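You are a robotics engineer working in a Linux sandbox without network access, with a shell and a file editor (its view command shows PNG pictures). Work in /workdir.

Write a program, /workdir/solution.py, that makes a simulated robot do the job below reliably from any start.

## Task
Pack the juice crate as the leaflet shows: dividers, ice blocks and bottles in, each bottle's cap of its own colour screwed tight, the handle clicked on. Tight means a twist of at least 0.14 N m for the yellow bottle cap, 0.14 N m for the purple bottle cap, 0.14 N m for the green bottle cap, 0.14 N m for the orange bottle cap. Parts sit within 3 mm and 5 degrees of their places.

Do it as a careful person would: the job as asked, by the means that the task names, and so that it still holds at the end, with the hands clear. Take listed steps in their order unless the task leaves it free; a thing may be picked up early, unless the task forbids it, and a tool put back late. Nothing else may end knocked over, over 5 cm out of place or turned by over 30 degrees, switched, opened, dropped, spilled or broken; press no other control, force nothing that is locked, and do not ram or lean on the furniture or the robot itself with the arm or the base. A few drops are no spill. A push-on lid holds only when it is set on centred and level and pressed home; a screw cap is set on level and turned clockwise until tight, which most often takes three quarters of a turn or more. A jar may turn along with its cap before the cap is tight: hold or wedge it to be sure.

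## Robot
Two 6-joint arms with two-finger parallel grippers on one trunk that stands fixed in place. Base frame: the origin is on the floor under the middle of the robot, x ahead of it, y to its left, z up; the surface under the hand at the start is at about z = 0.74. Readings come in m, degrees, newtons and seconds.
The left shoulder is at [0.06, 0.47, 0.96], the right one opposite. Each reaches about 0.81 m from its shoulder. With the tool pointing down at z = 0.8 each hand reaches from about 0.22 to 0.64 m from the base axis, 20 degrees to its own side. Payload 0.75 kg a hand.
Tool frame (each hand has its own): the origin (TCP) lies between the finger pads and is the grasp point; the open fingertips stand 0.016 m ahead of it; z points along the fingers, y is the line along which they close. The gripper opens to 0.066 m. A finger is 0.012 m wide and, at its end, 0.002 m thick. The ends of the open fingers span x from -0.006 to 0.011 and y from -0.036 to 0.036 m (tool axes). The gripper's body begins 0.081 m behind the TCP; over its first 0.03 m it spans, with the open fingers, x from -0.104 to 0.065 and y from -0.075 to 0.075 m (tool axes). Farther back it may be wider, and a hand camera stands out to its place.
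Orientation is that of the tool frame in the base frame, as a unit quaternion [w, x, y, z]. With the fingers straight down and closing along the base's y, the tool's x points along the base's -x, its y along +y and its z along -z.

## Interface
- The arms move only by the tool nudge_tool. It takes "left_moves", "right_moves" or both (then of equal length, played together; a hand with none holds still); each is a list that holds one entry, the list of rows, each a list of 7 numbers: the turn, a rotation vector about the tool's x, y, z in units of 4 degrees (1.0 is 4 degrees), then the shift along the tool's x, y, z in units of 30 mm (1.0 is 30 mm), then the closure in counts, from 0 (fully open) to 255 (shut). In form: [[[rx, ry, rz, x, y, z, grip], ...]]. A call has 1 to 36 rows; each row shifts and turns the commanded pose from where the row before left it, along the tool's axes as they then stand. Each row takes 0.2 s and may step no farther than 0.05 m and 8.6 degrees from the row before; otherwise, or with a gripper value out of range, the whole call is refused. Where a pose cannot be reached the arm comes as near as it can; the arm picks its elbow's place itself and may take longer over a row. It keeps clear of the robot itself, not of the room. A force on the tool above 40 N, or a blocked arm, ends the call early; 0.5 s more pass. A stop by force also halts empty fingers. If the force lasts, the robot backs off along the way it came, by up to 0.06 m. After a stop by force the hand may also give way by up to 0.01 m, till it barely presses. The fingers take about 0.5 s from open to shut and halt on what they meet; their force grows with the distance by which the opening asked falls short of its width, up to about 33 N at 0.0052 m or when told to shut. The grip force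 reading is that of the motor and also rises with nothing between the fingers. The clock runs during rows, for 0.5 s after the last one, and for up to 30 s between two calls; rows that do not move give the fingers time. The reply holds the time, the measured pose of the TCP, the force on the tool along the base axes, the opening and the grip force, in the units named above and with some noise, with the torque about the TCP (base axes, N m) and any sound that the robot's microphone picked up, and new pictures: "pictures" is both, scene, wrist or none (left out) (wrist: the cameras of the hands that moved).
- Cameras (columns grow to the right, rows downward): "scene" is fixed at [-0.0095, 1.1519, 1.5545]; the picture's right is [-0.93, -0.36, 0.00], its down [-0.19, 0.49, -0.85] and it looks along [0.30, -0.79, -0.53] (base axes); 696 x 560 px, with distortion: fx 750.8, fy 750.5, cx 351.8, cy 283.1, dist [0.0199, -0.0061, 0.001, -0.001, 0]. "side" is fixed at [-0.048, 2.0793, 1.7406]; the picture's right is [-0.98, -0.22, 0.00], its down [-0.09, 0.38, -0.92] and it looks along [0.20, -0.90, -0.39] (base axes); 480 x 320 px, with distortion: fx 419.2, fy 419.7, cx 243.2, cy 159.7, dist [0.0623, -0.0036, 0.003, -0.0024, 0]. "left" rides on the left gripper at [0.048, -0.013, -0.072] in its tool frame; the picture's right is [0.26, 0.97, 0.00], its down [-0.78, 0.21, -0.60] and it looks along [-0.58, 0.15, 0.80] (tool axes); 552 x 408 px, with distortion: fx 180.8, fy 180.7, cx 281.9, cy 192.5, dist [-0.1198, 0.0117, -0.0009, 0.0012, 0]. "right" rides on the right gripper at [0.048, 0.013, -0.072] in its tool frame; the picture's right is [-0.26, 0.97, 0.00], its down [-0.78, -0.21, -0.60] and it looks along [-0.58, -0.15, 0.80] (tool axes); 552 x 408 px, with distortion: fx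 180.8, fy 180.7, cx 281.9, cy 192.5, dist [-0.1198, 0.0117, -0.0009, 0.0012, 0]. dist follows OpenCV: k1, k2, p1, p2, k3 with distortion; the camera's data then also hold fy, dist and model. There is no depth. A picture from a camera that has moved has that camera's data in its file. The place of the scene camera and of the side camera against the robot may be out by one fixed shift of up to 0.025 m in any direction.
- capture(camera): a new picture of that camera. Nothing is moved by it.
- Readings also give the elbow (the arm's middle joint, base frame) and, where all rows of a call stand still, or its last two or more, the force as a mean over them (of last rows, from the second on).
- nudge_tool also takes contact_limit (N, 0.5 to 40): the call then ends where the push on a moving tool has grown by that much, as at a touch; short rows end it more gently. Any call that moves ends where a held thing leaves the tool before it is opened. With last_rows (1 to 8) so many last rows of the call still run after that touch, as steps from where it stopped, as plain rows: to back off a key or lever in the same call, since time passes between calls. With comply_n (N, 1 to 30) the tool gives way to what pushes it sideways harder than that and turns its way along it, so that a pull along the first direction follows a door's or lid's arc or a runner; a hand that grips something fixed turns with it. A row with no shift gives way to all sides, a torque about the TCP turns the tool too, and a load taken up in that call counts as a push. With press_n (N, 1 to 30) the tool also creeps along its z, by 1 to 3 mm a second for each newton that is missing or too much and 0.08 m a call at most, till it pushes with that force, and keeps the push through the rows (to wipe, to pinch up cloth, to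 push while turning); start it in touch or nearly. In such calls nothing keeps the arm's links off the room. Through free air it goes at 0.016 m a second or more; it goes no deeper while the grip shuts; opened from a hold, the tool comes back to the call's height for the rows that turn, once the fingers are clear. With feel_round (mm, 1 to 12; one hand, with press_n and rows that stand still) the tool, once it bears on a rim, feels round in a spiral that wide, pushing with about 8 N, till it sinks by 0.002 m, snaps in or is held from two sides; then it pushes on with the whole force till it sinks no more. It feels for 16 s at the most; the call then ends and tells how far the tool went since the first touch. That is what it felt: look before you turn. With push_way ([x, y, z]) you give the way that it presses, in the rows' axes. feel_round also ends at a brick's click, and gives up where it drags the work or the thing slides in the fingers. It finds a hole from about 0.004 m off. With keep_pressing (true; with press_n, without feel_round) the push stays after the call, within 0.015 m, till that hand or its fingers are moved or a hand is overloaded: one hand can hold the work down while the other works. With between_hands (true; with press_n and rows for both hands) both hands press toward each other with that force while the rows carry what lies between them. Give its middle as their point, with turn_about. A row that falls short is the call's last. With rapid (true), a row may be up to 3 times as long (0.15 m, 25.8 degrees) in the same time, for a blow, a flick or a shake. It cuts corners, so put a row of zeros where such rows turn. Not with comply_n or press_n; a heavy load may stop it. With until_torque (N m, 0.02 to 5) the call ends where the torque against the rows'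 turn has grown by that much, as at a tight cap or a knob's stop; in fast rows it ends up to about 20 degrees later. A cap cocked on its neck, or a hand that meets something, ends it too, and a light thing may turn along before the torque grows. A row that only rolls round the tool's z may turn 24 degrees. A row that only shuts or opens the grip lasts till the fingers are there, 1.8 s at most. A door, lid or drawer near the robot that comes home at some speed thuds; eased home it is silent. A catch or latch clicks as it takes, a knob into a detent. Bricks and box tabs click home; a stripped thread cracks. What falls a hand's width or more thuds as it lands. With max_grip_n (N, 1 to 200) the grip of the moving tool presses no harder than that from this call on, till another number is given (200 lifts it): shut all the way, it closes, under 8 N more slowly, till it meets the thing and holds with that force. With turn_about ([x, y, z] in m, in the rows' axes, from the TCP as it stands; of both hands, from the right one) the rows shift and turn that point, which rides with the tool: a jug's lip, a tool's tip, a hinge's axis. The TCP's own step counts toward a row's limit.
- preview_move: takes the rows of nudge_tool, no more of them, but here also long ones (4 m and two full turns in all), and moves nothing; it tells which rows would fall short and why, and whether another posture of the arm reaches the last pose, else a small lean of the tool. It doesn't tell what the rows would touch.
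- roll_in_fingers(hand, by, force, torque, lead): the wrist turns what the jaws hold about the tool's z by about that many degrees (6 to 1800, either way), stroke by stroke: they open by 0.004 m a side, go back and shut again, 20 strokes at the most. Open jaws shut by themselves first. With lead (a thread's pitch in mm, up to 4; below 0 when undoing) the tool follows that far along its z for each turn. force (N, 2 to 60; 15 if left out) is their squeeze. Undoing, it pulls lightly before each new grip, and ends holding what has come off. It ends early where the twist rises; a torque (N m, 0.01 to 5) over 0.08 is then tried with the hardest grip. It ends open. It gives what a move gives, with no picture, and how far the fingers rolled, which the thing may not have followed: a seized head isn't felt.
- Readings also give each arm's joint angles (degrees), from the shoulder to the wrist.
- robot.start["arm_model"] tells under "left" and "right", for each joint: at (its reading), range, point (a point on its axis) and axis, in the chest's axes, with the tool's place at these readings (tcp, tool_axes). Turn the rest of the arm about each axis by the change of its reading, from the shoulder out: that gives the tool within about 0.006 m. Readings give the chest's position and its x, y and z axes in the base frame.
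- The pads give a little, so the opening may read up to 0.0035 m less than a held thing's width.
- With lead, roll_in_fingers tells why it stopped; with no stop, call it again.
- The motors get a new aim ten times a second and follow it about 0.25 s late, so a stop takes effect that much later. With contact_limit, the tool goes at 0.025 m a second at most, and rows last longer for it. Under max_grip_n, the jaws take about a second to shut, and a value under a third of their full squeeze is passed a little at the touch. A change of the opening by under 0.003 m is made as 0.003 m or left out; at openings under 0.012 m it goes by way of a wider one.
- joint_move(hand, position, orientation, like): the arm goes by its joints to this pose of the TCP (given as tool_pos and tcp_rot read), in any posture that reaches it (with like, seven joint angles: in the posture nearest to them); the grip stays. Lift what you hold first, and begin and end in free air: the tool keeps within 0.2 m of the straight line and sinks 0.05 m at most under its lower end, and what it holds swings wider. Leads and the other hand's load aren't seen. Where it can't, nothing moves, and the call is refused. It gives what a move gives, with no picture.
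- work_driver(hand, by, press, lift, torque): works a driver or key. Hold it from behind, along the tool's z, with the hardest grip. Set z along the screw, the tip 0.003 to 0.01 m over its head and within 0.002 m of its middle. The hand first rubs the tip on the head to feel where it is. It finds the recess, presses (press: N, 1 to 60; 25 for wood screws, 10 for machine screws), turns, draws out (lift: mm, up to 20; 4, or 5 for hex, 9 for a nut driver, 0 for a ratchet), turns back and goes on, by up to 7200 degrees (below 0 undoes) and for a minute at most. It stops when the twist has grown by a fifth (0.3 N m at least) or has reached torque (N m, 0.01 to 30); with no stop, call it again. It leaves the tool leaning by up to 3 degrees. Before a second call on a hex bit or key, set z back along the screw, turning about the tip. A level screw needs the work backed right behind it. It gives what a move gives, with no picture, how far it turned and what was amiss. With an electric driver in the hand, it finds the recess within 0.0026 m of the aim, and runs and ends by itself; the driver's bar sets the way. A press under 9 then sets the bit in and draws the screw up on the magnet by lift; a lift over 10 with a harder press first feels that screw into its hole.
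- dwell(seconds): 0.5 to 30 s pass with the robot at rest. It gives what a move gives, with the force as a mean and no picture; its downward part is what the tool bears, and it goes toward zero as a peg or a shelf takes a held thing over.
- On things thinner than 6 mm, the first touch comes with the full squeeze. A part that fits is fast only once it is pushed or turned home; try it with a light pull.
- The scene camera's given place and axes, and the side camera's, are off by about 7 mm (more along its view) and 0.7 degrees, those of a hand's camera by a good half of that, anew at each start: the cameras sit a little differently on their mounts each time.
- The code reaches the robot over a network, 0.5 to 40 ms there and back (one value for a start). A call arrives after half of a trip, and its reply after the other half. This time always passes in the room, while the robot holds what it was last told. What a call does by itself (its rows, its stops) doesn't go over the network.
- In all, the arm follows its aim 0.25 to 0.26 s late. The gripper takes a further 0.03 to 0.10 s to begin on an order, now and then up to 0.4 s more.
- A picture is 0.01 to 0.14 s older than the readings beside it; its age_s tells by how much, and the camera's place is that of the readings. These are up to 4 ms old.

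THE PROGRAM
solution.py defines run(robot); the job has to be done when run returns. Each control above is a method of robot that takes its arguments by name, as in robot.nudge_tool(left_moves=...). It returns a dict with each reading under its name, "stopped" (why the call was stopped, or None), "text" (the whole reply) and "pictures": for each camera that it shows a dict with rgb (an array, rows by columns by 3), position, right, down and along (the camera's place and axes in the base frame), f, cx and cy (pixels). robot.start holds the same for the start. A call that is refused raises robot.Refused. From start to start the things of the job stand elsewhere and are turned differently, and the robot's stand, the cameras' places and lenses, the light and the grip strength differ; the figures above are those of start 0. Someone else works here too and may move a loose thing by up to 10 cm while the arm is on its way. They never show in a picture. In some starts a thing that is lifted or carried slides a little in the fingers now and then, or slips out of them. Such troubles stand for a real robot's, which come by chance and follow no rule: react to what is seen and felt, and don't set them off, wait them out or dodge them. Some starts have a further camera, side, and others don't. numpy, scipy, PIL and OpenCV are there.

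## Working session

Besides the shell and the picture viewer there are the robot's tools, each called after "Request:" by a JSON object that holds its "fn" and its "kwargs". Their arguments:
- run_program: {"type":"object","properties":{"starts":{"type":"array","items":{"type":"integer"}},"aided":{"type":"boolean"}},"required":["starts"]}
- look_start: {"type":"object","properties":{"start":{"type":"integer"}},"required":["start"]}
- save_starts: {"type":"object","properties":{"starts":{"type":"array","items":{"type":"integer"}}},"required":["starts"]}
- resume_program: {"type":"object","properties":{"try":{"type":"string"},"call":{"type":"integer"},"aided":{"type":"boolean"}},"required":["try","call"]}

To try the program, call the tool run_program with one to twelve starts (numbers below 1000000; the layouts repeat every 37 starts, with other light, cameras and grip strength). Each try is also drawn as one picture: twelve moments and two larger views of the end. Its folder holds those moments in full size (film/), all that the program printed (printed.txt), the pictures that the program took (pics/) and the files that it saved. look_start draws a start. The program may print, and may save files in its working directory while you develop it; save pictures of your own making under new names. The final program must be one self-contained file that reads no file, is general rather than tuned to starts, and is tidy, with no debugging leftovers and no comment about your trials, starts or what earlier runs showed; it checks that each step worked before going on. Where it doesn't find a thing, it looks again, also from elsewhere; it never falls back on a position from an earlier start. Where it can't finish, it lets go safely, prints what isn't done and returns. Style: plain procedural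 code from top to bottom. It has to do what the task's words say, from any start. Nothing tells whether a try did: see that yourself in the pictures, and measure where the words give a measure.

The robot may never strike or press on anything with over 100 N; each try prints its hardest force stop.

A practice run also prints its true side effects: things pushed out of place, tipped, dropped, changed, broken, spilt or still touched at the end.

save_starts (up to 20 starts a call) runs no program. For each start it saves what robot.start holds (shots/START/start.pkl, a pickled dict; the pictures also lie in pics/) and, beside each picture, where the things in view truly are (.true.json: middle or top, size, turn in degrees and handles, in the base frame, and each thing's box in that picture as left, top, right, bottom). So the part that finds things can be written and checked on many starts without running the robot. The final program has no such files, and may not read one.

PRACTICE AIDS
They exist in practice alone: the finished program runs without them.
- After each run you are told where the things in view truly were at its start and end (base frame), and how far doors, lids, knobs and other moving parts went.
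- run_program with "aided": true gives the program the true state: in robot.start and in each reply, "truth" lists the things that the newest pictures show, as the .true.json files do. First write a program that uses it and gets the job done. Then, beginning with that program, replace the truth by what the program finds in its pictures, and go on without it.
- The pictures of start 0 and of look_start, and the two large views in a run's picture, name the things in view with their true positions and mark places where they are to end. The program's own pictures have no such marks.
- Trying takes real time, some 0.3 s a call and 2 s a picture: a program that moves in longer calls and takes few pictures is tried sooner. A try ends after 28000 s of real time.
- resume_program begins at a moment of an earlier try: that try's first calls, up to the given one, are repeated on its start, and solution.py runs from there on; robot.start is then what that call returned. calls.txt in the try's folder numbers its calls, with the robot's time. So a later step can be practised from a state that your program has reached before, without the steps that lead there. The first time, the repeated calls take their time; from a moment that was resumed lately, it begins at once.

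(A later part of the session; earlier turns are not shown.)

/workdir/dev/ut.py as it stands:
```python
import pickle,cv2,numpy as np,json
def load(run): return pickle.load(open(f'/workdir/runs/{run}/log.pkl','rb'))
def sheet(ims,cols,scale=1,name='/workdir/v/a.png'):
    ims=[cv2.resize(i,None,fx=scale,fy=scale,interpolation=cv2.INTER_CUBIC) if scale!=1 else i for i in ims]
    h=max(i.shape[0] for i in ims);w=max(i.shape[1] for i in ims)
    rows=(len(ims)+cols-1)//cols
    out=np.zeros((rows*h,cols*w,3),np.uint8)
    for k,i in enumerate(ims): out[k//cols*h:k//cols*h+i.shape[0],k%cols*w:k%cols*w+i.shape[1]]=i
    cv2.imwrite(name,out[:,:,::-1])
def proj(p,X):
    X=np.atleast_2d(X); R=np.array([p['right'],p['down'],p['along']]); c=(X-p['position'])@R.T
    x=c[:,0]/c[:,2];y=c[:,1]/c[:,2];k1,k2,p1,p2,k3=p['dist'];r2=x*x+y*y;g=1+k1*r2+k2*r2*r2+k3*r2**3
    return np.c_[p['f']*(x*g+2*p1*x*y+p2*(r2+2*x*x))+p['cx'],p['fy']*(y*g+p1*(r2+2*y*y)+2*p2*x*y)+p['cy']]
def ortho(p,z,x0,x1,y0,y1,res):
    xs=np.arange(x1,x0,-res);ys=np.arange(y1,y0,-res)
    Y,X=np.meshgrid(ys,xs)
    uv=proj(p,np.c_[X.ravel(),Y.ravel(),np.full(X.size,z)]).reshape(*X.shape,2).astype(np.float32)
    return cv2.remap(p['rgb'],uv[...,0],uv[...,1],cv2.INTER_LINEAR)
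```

View /workdir/v/a.png

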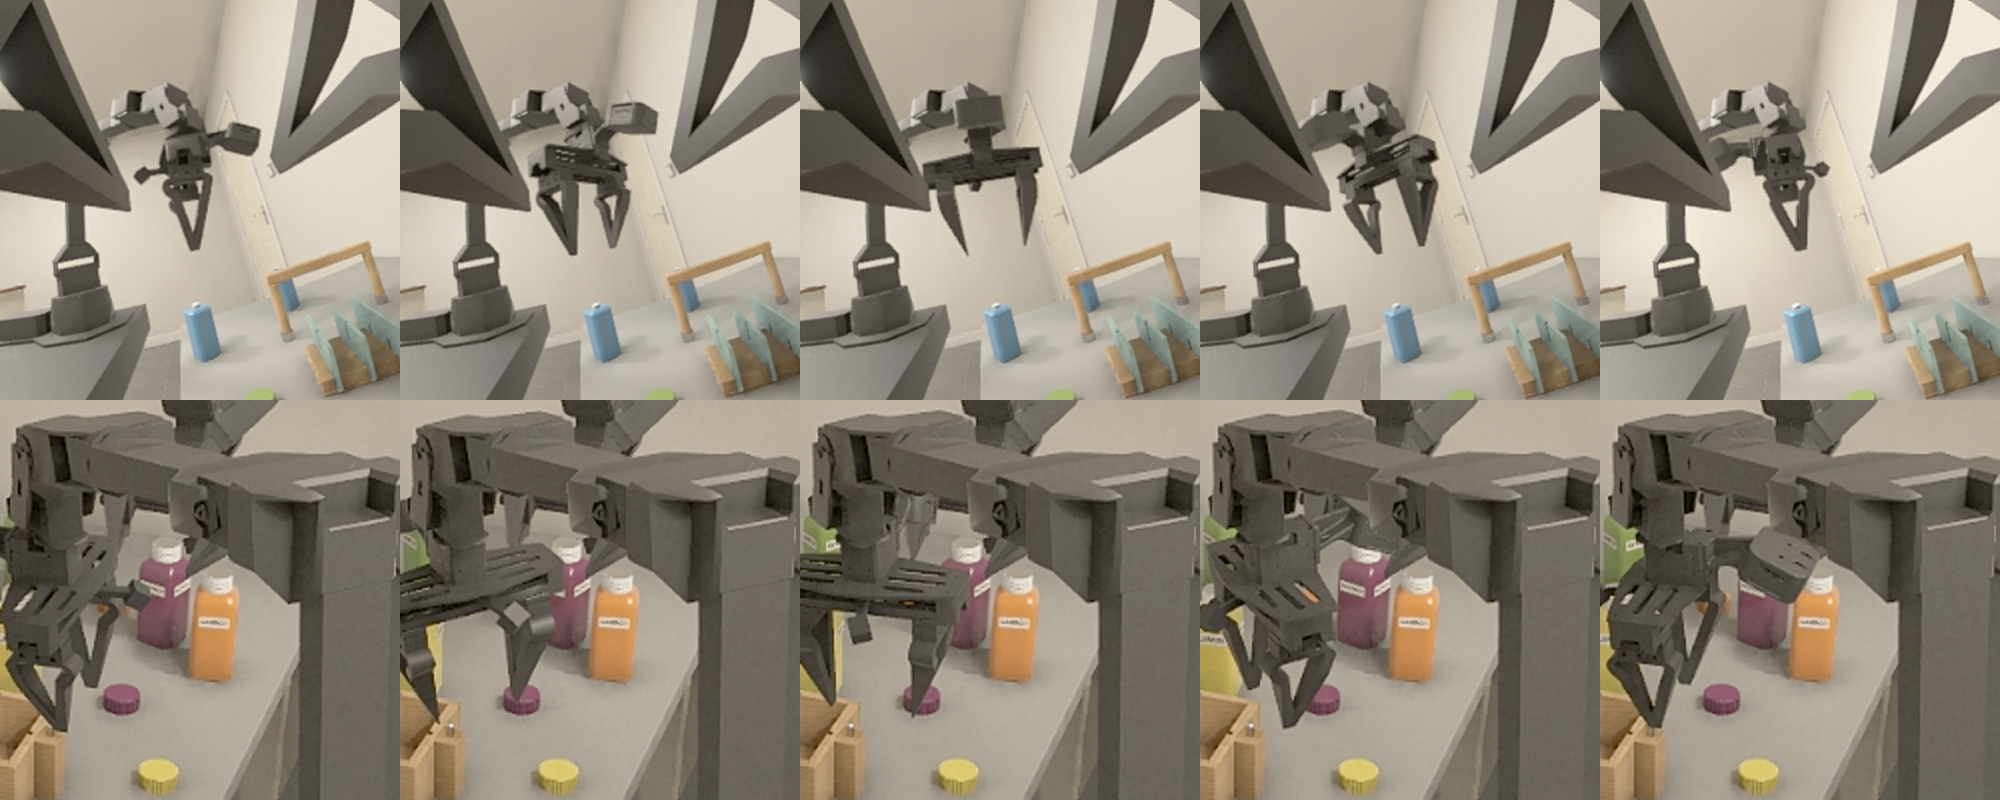

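View /workdir/v/b.png

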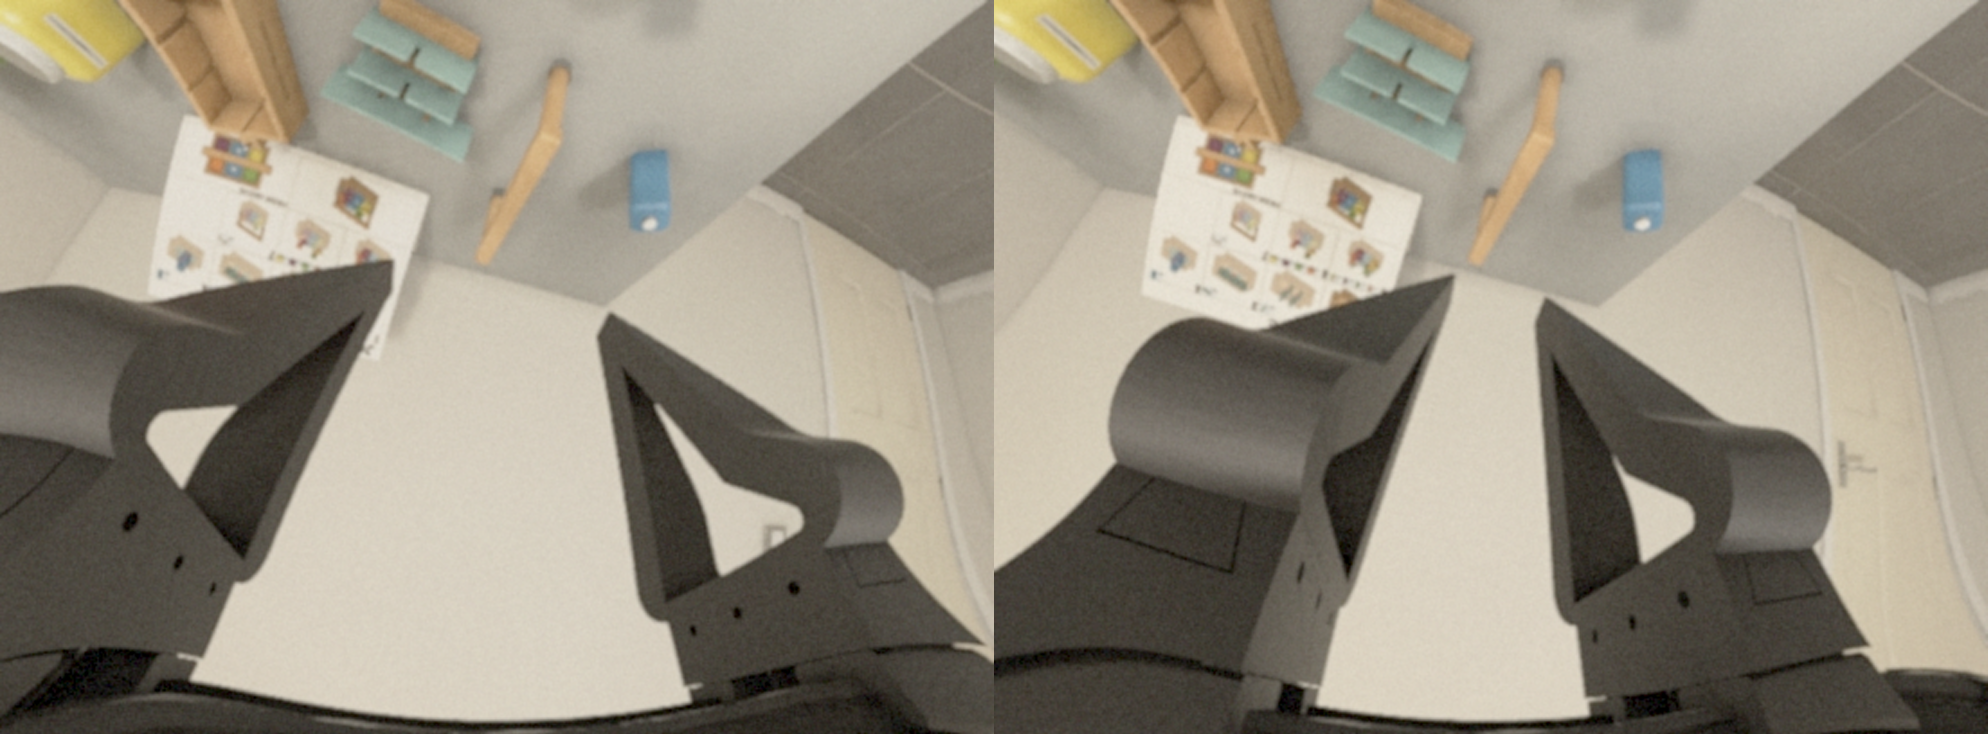

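```bash
cd /workdir/dev; python3 -c "
from ut import *
from scipy.spatial.transform import Rotation as Rot
np.set_printoptions(precision=4,suppress=True,linewidth=200)
ims=[]
for i in range(8):
    s=pickle.load(open(f'../shots/{i}/start.pkl','rb'))
    for h in('left','right'):
        p=s['pictures'][h];q=s[h+'_tcp_rot'];R=Rot.from_quat([*q[1:],q[0]]).as_matrix()
        print(i,h,R.T@(p['position']-s[h+'_tool_pos']),R.T@p['right'],R.T@p['along'],p['f'],p['fy'],p['cx'],p['cy'],p['dist'],p['rgb'].shape)
for run in ['004_start%d'%i for i in range(6)]:
    L=load(run)
    f=[r['pictures']['left']['rgb'] for t,r in L if t=='fing' and r['hand']=='left']
    ims.append(f[0][110:230,180:380])
sheet(ims,3,3)
"
```

```text
0 left [ 0.0484 -0.0127 -0.0731] [0.2573 0.9664 0.0017] [-0.5766  0.1521  0.8028] 180.8 180.7 281.9 192.5 [-0.1198  0.0117 -0.0009  0.0012  0.    ] (408, 552, 3)
0 right [ 0.0479  0.0131 -0.0729] [-0.2563  0.9666  0.0008] [-0.5767 -0.1536  0.8025] 180.8 180.7 281.9 192.5 [-0.1198  0.0117 -0.0009  0.0012  0.    ] (408, 552, 3)
1 left [ 0.0486 -0.0133 -0.073 ] [ 0.2568  0.9665 -0.0015] [-0.5775  0.1546  0.8017] 180.8 180.7 281.9 192.5 [-0.1198  0.0117 -0.0009  0.0012  0.    ] (408, 552, 3)
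1 right [ 0.0487  0.0132 -0.0731] [-0.2557  0.9668 -0.0004] [-0.5762 -0.1521  0.803 ] 180.8 180.7 281.9 192.5 [-0.1198  0.0117 -0.0009  0.0012  0.    ] (408, 552, 3)
2 left [ 0.0484 -0.0134 -0.0726] [0.2554 0.9668 0.0003] [-0.5765  0.152   0.8028] 180.8 180.7 281.9 192.5 [-0.1198  0.0117 -0.0009  0.0012  0.    ] (408, 552, 3)
2 right [ 0.0487  0.0131 -0.0733] [-0.2576  0.9663  0.0018] [-0.5747 -0.1547  0.8037] 180.8 180.7 281.9 192.5 [-0.1198  0.0117 -0.0009  0.0012  0.    ] (408, 552, 3)
3 left [ 0.048  -0.0128 -0.0726] [ 0.2569  0.9664 -0.0009] [-0.5776  0.1542  0.8017] 180.8 180.7 281.9 192.5 [-0.1198  0.0117 -0.0009  0.0012  0.    ] (408, 552, 3)
3 right [ 0.0485  0.0126 -0.0726] [-0.2554  0.9669  0.0008] [-0.5759 -0.1528  0.8032] 180.8 180.7 281.9 192.5 [-0.1198  0.0117 -0.0009  0.0012  0.    ] (408, 552, 3)
4 left [ 0.0484 -0.013  -0.0729] [0.2552 0.9669 0.0007] [-0.5772  0.1518  0.8025] 180.8 180.7 281.9 192.5 [-0.1198  0.0117 -0.0009  0.0012  0.    ] (408, 552, 3)
4 right [ 0.0487  0.0129 -0.0729] [-0.258   0.9661  0.0009] [-0.5766 -0.1547  0.8022] 180.8 180.7 281.9 192.5 [-0.1198  0.0117 -0.0009  0.0012  0.    ] (408, 552, 3)
5 left [ 0.0479 -0.0132 -0.0727] [ 0.2568  0.9664 -0.0012] [-0.5772  0.1543  0.802 ] 180.8 180.7 281.9 192.5 [-0.1198  0.0117 -0.0009  0.0012  0.    ] (408, 552, 3)
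5 right [ 0.0486  0.0128 -0.0726] [-0.2554  0.9668 -0.003 ] [-0.5777 -0.1501  0.8023] 180.8 180.7 281.9 192.5 [-0.1198  0.0117 -0.0009  0.0012  0.    ] (408, 552, 3)
6 left [ 0.0483 -0.0132 -0.0727] [0.2558 0.9668 0.0006] [-0.5783  0.1526  0.8015] 180.8 180.7 281.9 192.5 [-0.1198  0.0117 -0.0009  0.0012  0.    ] (408, 552, 3)
6 right [ 0.0488  0.013  -0.073 ] [-0.2579  0.9662  0.0014] [-0.5777 -0.1553  0.8013] 180.8 180.7 281.9 192.5 [-0.1198  0.0117 -0.0009  0.0012  0.    ] (408, 552, 3)
7 left [ 0.048  -0.0125 -0.0728] [0.2574 0.9664 0.0019] [-0.5748  0.1515  0.8041] 180.8 180.7 281.9 192.5 [-0.1198  0.0117 -0.0009  0.0012  0.    ] (408, 552, 3)
7 right [ 0.0483  0.0123 -0.0728] [-0.2543  0.9671  0.0017] [-0.5768 -0.153   0.8024] 180.8 180.7 281.9 192.5 [-0.1198  0.0117 -0.0009  0.0012  0.    ] (408, 552, 3)
```

View /workdir/v/a.png

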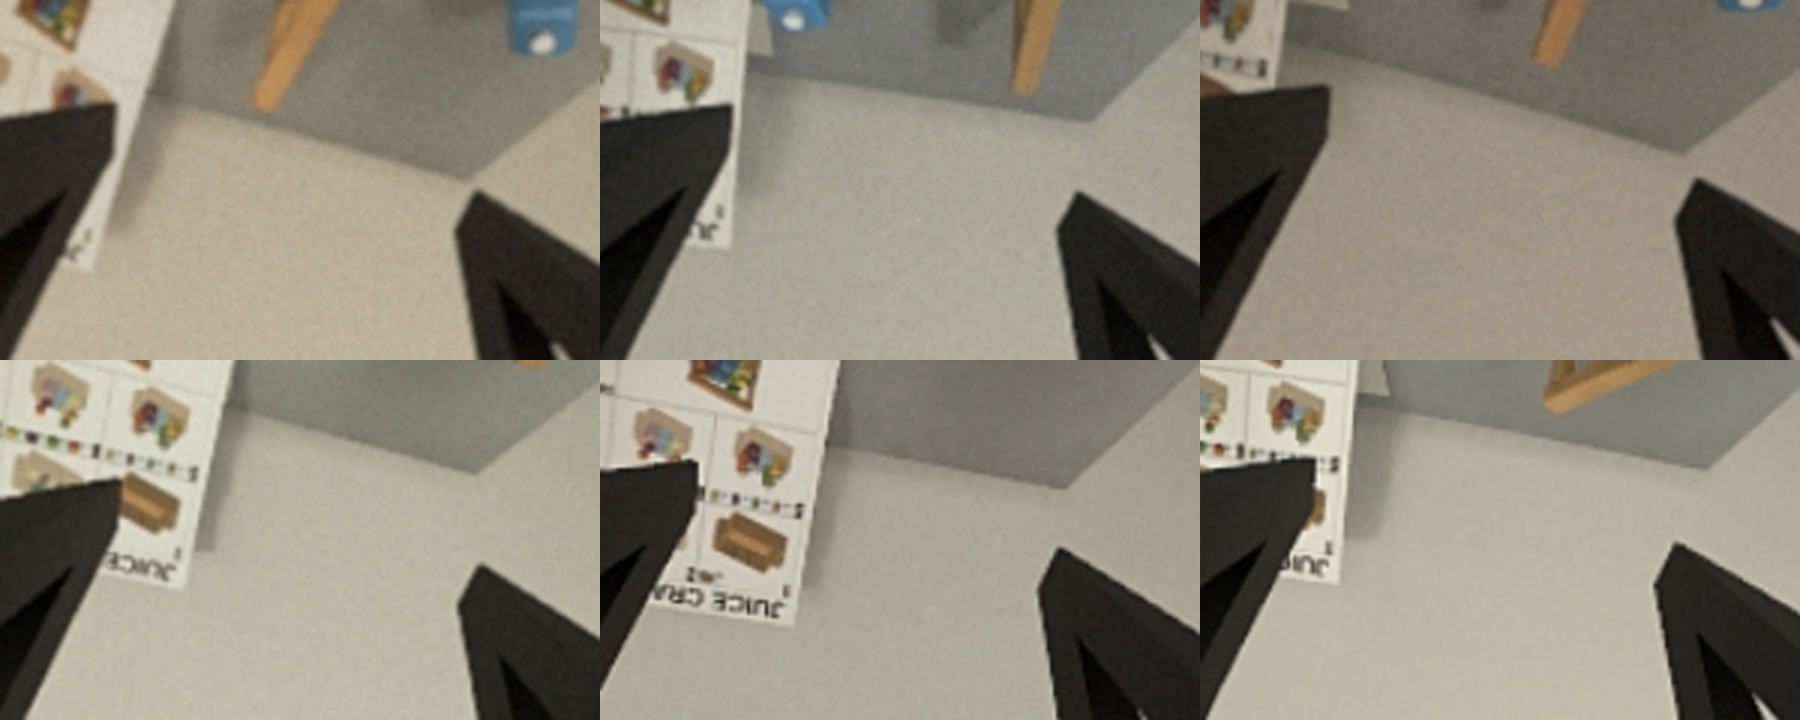

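```bash
cd /workdir/dev; mkdir -p parts; cat > parts/10_geom.py <<'EOF'
import cv2
import numpy as np
from scipy.spatial.transform import Rotation

# Lengths are in metres and angles in degrees; a pose is a 4 x 4 matrix.
TABLE = 0.74
UP = np.array([0.0, 0.0, 1.0])


# ---------------------------------------------------------------- poses

def pose(position=(0, 0, 0), rotation=None):
    matrix = np.eye(4)
    matrix[:3, 3] = position
    if rotation is not None:
        matrix[:3, :3] = rotation
    return matrix


def turn(axis, degrees):
    return cv2.Rodrigues(np.asarray(axis, float) * np.radians(degrees))[0]


def rotvec(rotation):
    return Rotation.from_matrix(rotation).as_rotvec()


def standing(x, y, yaw, z=TABLE):
    return pose((x, y, z), turn(UP, yaw))


def inverse(matrix):
    return pose(-matrix[:3, :3].T @ matrix[:3, 3], matrix[:3, :3].T)


def apply(matrix, points):
    return np.asarray(points, float) @ matrix[:3, :3].T + matrix[:3, 3]


def twisted(twist):
    """The pose for a small turn (radians) and shift, given as six numbers."""
    return pose(twist[3:], cv2.Rodrigues(np.array(twist[:3], float))[0])


def twist_of(matrix):
    return np.concatenate([rotvec(matrix[:3, :3]), matrix[:3, 3]])


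def yaw_of(matrix):
    return np.degrees(np.arctan2(matrix[1, 0], matrix[0, 0]))


def tilt_of(matrix):
    return np.degrees(np.arccos(np.clip(matrix[2, 2], -1, 1)))


def wrap(angle, period=360.0):
    return (angle + period / 2) % period - period / 2


def unit(vectors):
    return vectors / np.maximum(np.linalg.norm(vectors, axis=-1, keepdims=True), 1e-12)


def spread(degrees, millimetres):
    """Six standard deviations of a pose, for its turn and its shift."""
    return np.concatenate([np.radians(np.ones(3) * degrees), np.ones(3) * millimetres * 1e-3])


# ---------------------------------------------------------------- shapes of the things

def ring(half_x, half_y, radius, z, centre=(0, 0), steps=4):
    """Outline of a rounded rectangle, in millimetres."""
    angles = (np.arange(4 * steps) + 0.5) * np.pi / 2 / steps
    ways = np.c_[np.cos(angles), np.sin(angles)]
    corners = np.sign(ways) * [half_x - radius, half_y - radius]
    outline = corners + ways * radius * 2 / (1 + np.cos(np.pi / 4 / steps)) + centre
    return np.c_[outline, np.full(len(outline), z)]


def loft(rings, colour):
    """A convex solid through rings that lie one over the other."""
    here = np.array(rings) * 1e-3
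    onward = np.roll(here, -1, 1)
    sides = unit(np.cross(onward[:-1] - here[:-1] + onward[1:] - here[1:],
                          here[1:] - here[:-1] + onward[1:] - onward[:-1]))
    lid = np.tile(UP, (1, here.shape[1], 1))
    faces = np.concatenate([-lid, sides, lid])
    edges = np.concatenate([np.stack([here, onward, faces[:-1], faces[1:]], 2).reshape(-1, 4, 3),
                            np.stack([here[:-1], here[1:], np.roll(sides, 1, 1), sides], 2).reshape(-1, 4, 3)])
    corners = here.reshape(-1, 3)
    normals = np.vstack([sides.reshape(-1, 3), UP, -UP])
    centre = (corners.min(0) + corners.max(0)) / 2
    return dict(normals=normals, offsets=(corners @ normals.T).max(0), edges=edges, corners=corners,
                colour=colour, centre=centre, radius=np.linalg.norm(corners - centre, axis=1).max())


def box(xs, ys, zs, colour):
    half, centre = np.abs([np.diff(xs)[0], np.diff(ys)[0]]) / 2, (np.mean(xs), np.mean(ys))
    return loft([ring(*half, 0, z, centre, 1) for z in zs], colour)


def lathe(profile, colour, centre=(0, 0), steps=6):
    return loft([ring(r, r, r, z, centre, steps) for r, z in profile], colour)


def shape(solids, spacing=0.003):
    """Solids, with points all along their edges."""
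    edges = np.concatenate([solid['edges'] for solid in solids])
    lengths = np.linalg.norm(edges[:, 1] - edges[:, 0], axis=1)
    counts = np.maximum(1, np.round(lengths / spacing + 0.013)).astype(int)
    share = np.concatenate([(np.arange(n) + 0.5) / n for n in counts])[:, None]
    start, end, first, second = np.repeat(edges, counts, 0).transpose(1, 0, 2)
    corners = np.concatenate([solid['corners'] for solid in solids])
    return dict(solids=solids, points=start + share * (end - start), tangents=unit(end - start),
                first=first, second=second, lengths=np.repeat(lengths / counts, counts),
                low=corners.min(0), high=corners.max(0))

EOF
cat > parts/20_see.py <<'EOF'

# ---------------------------------------------------------------- pictures

def project(view, points):
    """Pixels of points, and whether they are in the picture."""
    local = (points - view['camera'][:3, 3]) @ view['camera'][:3, :3]
    depth = np.maximum(local[:, 2], 1e-3)
    x, y = local[:, 0] / depth, local[:, 1] / depth
    k1, k2, p1, p2, k3 = view['dist']
    r2 = np.minimum(x * x + y * y, 9.0)
    gain = 1 + r2 * (k1 + r2 * (k2 + r2 * k3))
    u = view['f'] * (x * gain + 2 * p1 * x * y + p2 * (r2 + 2 * x * x)) + view['cx']
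    v = view['fy'] * (y * gain + p1 * (r2 + 2 * y * y) + 2 * p2 * x * y) + view['cy']
    rows, columns = view['rgb'].shape[:2]
    inside = (local[:, 2] > 0.01) & (r2 < 4.5) & (u > 3) & (v > 3) & (u < columns - 4) & (v < rows - 4)
    return np.c_[u, v], inside


def pixel_slopes(view, points):
    """How the pixels of points change as the points move: n x 2 x 3."""
    pixels = project(view, points)[0]
    return np.stack([(project(view, points + step)[0] - pixels) / 1e-5 for step in np.eye(3) * 1e-5], 2)


def sample(image, pixels):
    pixels = np.asarray(pixels, np.float32)
    return cv2.remap(image, pixels[..., 0], pixels[..., 1], cv2.INTER_LINEAR, borderMode=cv2.BORDER_REPLICATE)


def cast(origin, targets, things):
    """Rays from origin through targets: where each first meets a thing (1 is its target), with colour and normal."""
    reach = np.full(len(targets), np.inf)
    colours = np.full(len(targets), 'none', object)
    normals = np.zeros((len(targets), 3))
    for thing in things:
        rotation = thing['pose'][:3, :3]
        start = (origin - thing['pose'][:3, 3]) @ rotation
        ways = (targets - origin) @ rotation
        units = unit(ways)
        for solid in thing['shape']['solids']:
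            offset = solid['centre'] - start
            near = np.flatnonzero(offset @ offset - (units @ offset) ** 2 < solid['radius'] ** 2)
            if not len(near):
                continue
            rates = ways[near] @ solid['normals'].T
            crossings = (solid['offsets'] - solid['normals'] @ start) / np.where(rates == 0, 1e-12, rates)
            entries = np.where(rates < 0, crossings, -np.inf)
            entry, leaving = entries.max(1), np.where(rates < 0, np.inf, crossings).min(1)
            met = (entry < leaving) & (entry > 0) & (entry < reach[near])
            rays = near[met]
            reach[rays], colours[rays] = entry[met], solid['colour']
            normals[rays] = solid['normals'][entries[met].argmax(1)] @ rotation.T
    return reach, colours, normals


def visible_edges(view, thing, scenery, creases):
    """Points on the edges that a thing should show in a picture, with the colours to either side."""
    model, rotation = thing['shape'], thing['pose'][:3, :3]
    eye = view['camera'][:3, 3]
    points = apply(thing['pose'], model['points'])
    sight = unit(points - eye) @ rotation
    first, second = -np.sum(model['first'] * sight, 1), -np.sum(model['second'] * sight, 1)
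    outline = first * second < 0
    sharp = (np.minimum(first, second) > 0) & (np.sum(model['first'] * model['second'], 1) < 0.5)
    chosen = np.flatnonzero(outline | (sharp & creases))
    chosen = chosen[project(view, points[chosen])[1]]
    pixels = project(view, points[chosen])[0]
    chosen = chosen[view['free'][np.round(pixels[:, 1]).astype(int), np.round(pixels[:, 0]).astype(int)]]
    if len(chosen) < 3:
        return None
    points = points[chosen]
    across = unit(np.cross(sight[chosen], model['tangents'][chosen]))
    across *= np.sign(np.sum(across * (model['first'] + model['second'])[chosen], 1) + 1e-9)[:, None]
    across = across @ rotation.T
    distance = np.linalg.norm(points - eye, axis=1)
    aside = across * (distance * 1.2 / view['f'])[:, None]
    reach, colours, normals = cast(eye, np.concatenate([points, points - aside, points + aside]), scenery)
    reach, colours, normals = reach.reshape(3, -1), colours.reshape(3, -1), normals.reshape(3, -1, 3)
    contrast = colours[1] != colours[2]
    gap = np.abs(np.minimum(reach[1], 9) - np.minimum(reach[2], 9)) * distance
    shading = (np.sum(normals[1] * normals[2], 1) < 0.6) | (gap > 0.03)
    keep = ((1 - reach[0]) * distance < 0.0005) & (contrast | (shading & creases))
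    keep &= np.isin(colours[1], [solid['colour'] for solid in model['solids']]) & (colours[1] != 'steel')
    keep &= points[:, 2] > TABLE - 0.01
    if keep.sum() < 3:
        return None
    return dict(index=chosen[keep], across=across[keep], inner=colours[1][keep], outer=colours[2][keep])


def likeness(view, colours, pixels):
    """How much each row of pixels looks like its colour, from 0 to 1."""
    result = np.zeros(pixels.shape[:2], np.float32)
    for colour in set(colours) - {'none', 'steel'}:
        rows = colours == colour
        result[rows] = sample(colour_map(view, colour), pixels[rows])
    return result


def find_edges(view, thing, edges, search):
    """Look across each expected edge for the real one, up to search pixels away."""
    model = thing['shape']
    points = apply(thing['pose'], model['points'][edges['index']])
    pixels, inside = project(view, points)
    slopes = pixel_slopes(view, points)
    along = np.einsum('nij,nj->ni', slopes, model['tangents'][edges['index']] @ thing['pose'][:3, :3].T)
    size = np.linalg.norm(along, axis=1) * model['lengths'][edges['index']]
    along = unit(along)
    normal = np.c_[-along[:, 1], along[:, 0]]
    normal *= np.sign(np.einsum('ni,nij,nj->n', normal, slopes, edges['across']))[:, None]
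    offsets = np.arange(-search - 2.5, search + 2.6, 0.5)
    line = pixels[:, None] + offsets[None, :, None] * normal[:, None]
    profile = sum(sample(view['rgb'], line + along[:, None] * side) for side in (-1, 0, 1)) / 3
    change = np.linalg.norm(profile[:, 3:] + profile[:, 2:-1] - profile[:, 1:-2] - profile[:, :-3], axis=2)
    change = (change[:, 1:] + change[:, :-1]) / 4
    before, middle, after = change[:, 2:-4], change[:, 3:-3], change[:, 4:-2]
    inner, outer = likeness(view, edges['inner'], line), likeness(view, edges['outer'], line)
    within, beyond = slice(1, -9), slice(9, -1)
    same = (edges['inner'] == edges['outer'])[:, None]
    fall = np.maximum(inner[:, within] - inner[:, beyond], 0)
    rise = np.maximum(outer[:, beyond] - outer[:, within], 0)
    fitting = np.where(same, 0.5 * inner[:, within] * inner[:, beyond], np.maximum(fall, rise * inner[:, within]))
    strength = middle / (middle + 0.12 * profile[:, 5:-5].mean(2) + 5)
    score = fitting * strength * (middle >= before) * (middle > after) * np.exp(-0.5 * (offsets[5:-5] / search) ** 2)
    rows, best = np.arange(len(points)), score.argmax(1)
    before, middle, after = before[rows, best], middle[rows, best], after[rows, best]
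    shift = offsets[5:-5][best] + 0.25 * (after - before) / np.maximum(2 * middle - before - after, 1e-6)
    found = inside & (score[rows, best] > 0.1)
    shift = np.where(found, shift - EDGE_BIAS * ~same[:, 0], 0)
    return dict(index=edges['index'], normal=normal, target=np.sum(normal * pixels, 1) + shift, plain=same[:, 0],
                size=np.minimum(size / 3, 1), weight=found * np.minimum(score[rows, best] * 2.5, 1))


def edge_errors(view, thing, match):
    """Distances in pixels from the found edges, the points, and how the distances grow as the points move."""
    points = apply(thing['pose'], thing['shape']['points'][match['index']])
    errors = np.sum(match['normal'] * project(view, points)[0], 1) - match['target']
    return errors, points, np.einsum('ni,nij->nj', match['normal'], pixel_slopes(view, points))


def lever(frame, points, slopes):
    """How the distances grow with a twist of the points about a frame."""
    rotation = frame[:3, :3]
    return np.c_[np.cross(points - frame[:3, 3], slopes) @ rotation, slopes @ rotation]

EOF
python3 - <<'EOF'
from ut import *
# colour statistics at truth-ish locations from the scene pictures, white-balanced on the table
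import colorsys
np.set_printoptions(precision=2,suppress=True,linewidth=200)
for run in ['004_start%d'%i for i in range(6)]+['003_start15']:
    L=load(run)
    for h in ('left','right'):
        im=L[0][1]['pictures'][h]['rgb'].astype(float)
        print(run,h,'table',np.median(im[90:170,200:360].reshape(-1,3),0),'finger',np.median(im[300:330,20:100].reshape(-1,3),0),'noise',np.std(np.diff(im[300:330,20:100],axis=1),axis=(0,1))/1.41)
EOF
```

```text
004_start0 left table [168. 158. 138.] finger [53. 49. 42.] noise [1.84 1.8  1.78]
004_start0 right table [154. 144. 126.] finger [73. 68. 60.] noise [5.88 5.76 5.37]
004_start1 left table [123. 125. 116.] finger [36. 35. 33.] noise [1.74 1.71 1.7 ]
004_start1 right table [138. 134. 119.] finger [63. 61. 55.] noise [6.03 5.93 5.64]
004_start2 left table [123. 115. 103.] finger [43. 40. 35.] noise [1.94 1.89 1.81]
004_start2 right table [122. 123. 108.] finger [66.5 62.  56. ] noise [4.11 4.02 3.75]
004_start3 left table [112. 117. 103.] finger [39. 38. 34.] noise [1.89 1.88 1.81]
004_start3 right table [148. 141. 127.] finger [155. 148. 132.] noise [5.45 5.33 5.01]
004_start4 left table [128. 116. 104.] finger [34. 32. 28.] noise [1.9  1.89 1.82]
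004_start4 right table [140. 136. 124.] finger [63. 60. 55.] noise [5.18 5.08 4.84]
004_start5 left table [127. 127. 118.] finger [37. 36. 33.] noise [1.85 1.81 1.72]
004_start5 right table [97. 98. 84.] finger [126. 123. 110.] noise [5.68 5.59 5.33]
003_start15 left table [136. 129. 116.] finger [36. 33. 28.] noise [1.6  1.55 1.5 ]
003_start15 right table [139. 127. 110.] finger [72. 65. 57.] noise [5.21 4.97 4.58]
```

```bash
cd /workdir/dev; python3 - <<'EOF'
from ut import *
outs=[]
for run in ['002_start0','003_start15']+['004_start%d'%i for i in (1,2,4)]+['s18']:
    if run[0]=='s': L=[('s',pickle.load(open(f'../shots/{run[1:]}/start.pkl','rb')))]
    else: L=load(run)
    H=np.zeros((256,256))
    for h in ('left','right'):
        ims=[r['pictures'][h]['rgb'] for t,r in L if h in r.get('pictures',{})]
        px=np.concatenate([i[:200].reshape(-1,3) for i in ims]).astype(np.float32)
        px=px[(px.mean(1)>80)&(px.mean(1)<170)]
        w=np.median(px/px.mean(1,keepdims=True),0)
        for _ in range(3):
            d=np.linalg.norm(px/px.mean(1,keepdims=True)-w,axis=1); w=np.median((px/px.mean(1,keepdims=True))[d<0.08],0)
        print(run,h,w)
        for im in ims:
            f=cv2.GaussianBlur(im.astype(np.float32)/w/255,(0,0),0.8)
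            g=np.abs(cv2.Laplacian(f,-1)).sum(2)<0.03
            hsv=cv2.cvtColor(f,cv2.COLOR_RGB2HSV)[g]
            hsv=hsv[hsv[:,2]>0.12]
            H+=np.histogram2d(hsv[:,1],(hsv[:,0]+60)%360,bins=(256,256),range=((0,1),(0,360)))[0]
    o=(np.clip(np.log1p(H)/np.log(H[60:].max()),0,1)*255).astype(np.uint8)[::-1]
    o=cv2.cvtColor(cv2.resize(o,(720,300)),cv2.COLOR_GRAY2RGB)
    for a in range(-60,300,30): cv2.line(o,((a+60)*2,0),((a+60)*2,8),(255,255,0),1);cv2.putText(o,str(a),((a+60)*2,20),0,0.4,(255,255,0),1)
    for s in (0.2,0.4,0.6,0.8): cv2.line(o,(0,int(300-300*s)),(720,int(300-300*s)),(0,70,0),1)
    outs.append(o)
sheet(outs,2)
EOF
```

```text
002_start0 left [1.0864865 1.0217391 0.8914729]
002_start0 right [1.0794702 1.0190476 0.9015151]
003_start15 left [1.0637119 1.019305  0.9162562]
003_start15 right [1.0943878  1.016129   0.88860756]
004_start1 left [1.0330578 1.0248446 0.9421488]
004_start1 right [1.0645162  1.0288185  0.90716183]
004_start2 left [1.0753012 1.0133779 0.9104046]
004_start2 right [1.0569948 1.0190476 0.9230769]
004_start4 left [1.0569395 1.015625  0.9274448]
004_start4 right [1.0612648  1.0185677  0.91986066]
s18 left [1.0714285 1.0243902 0.904    ]
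s18 right [1.0434783  1.0285714  0.92783505]
```

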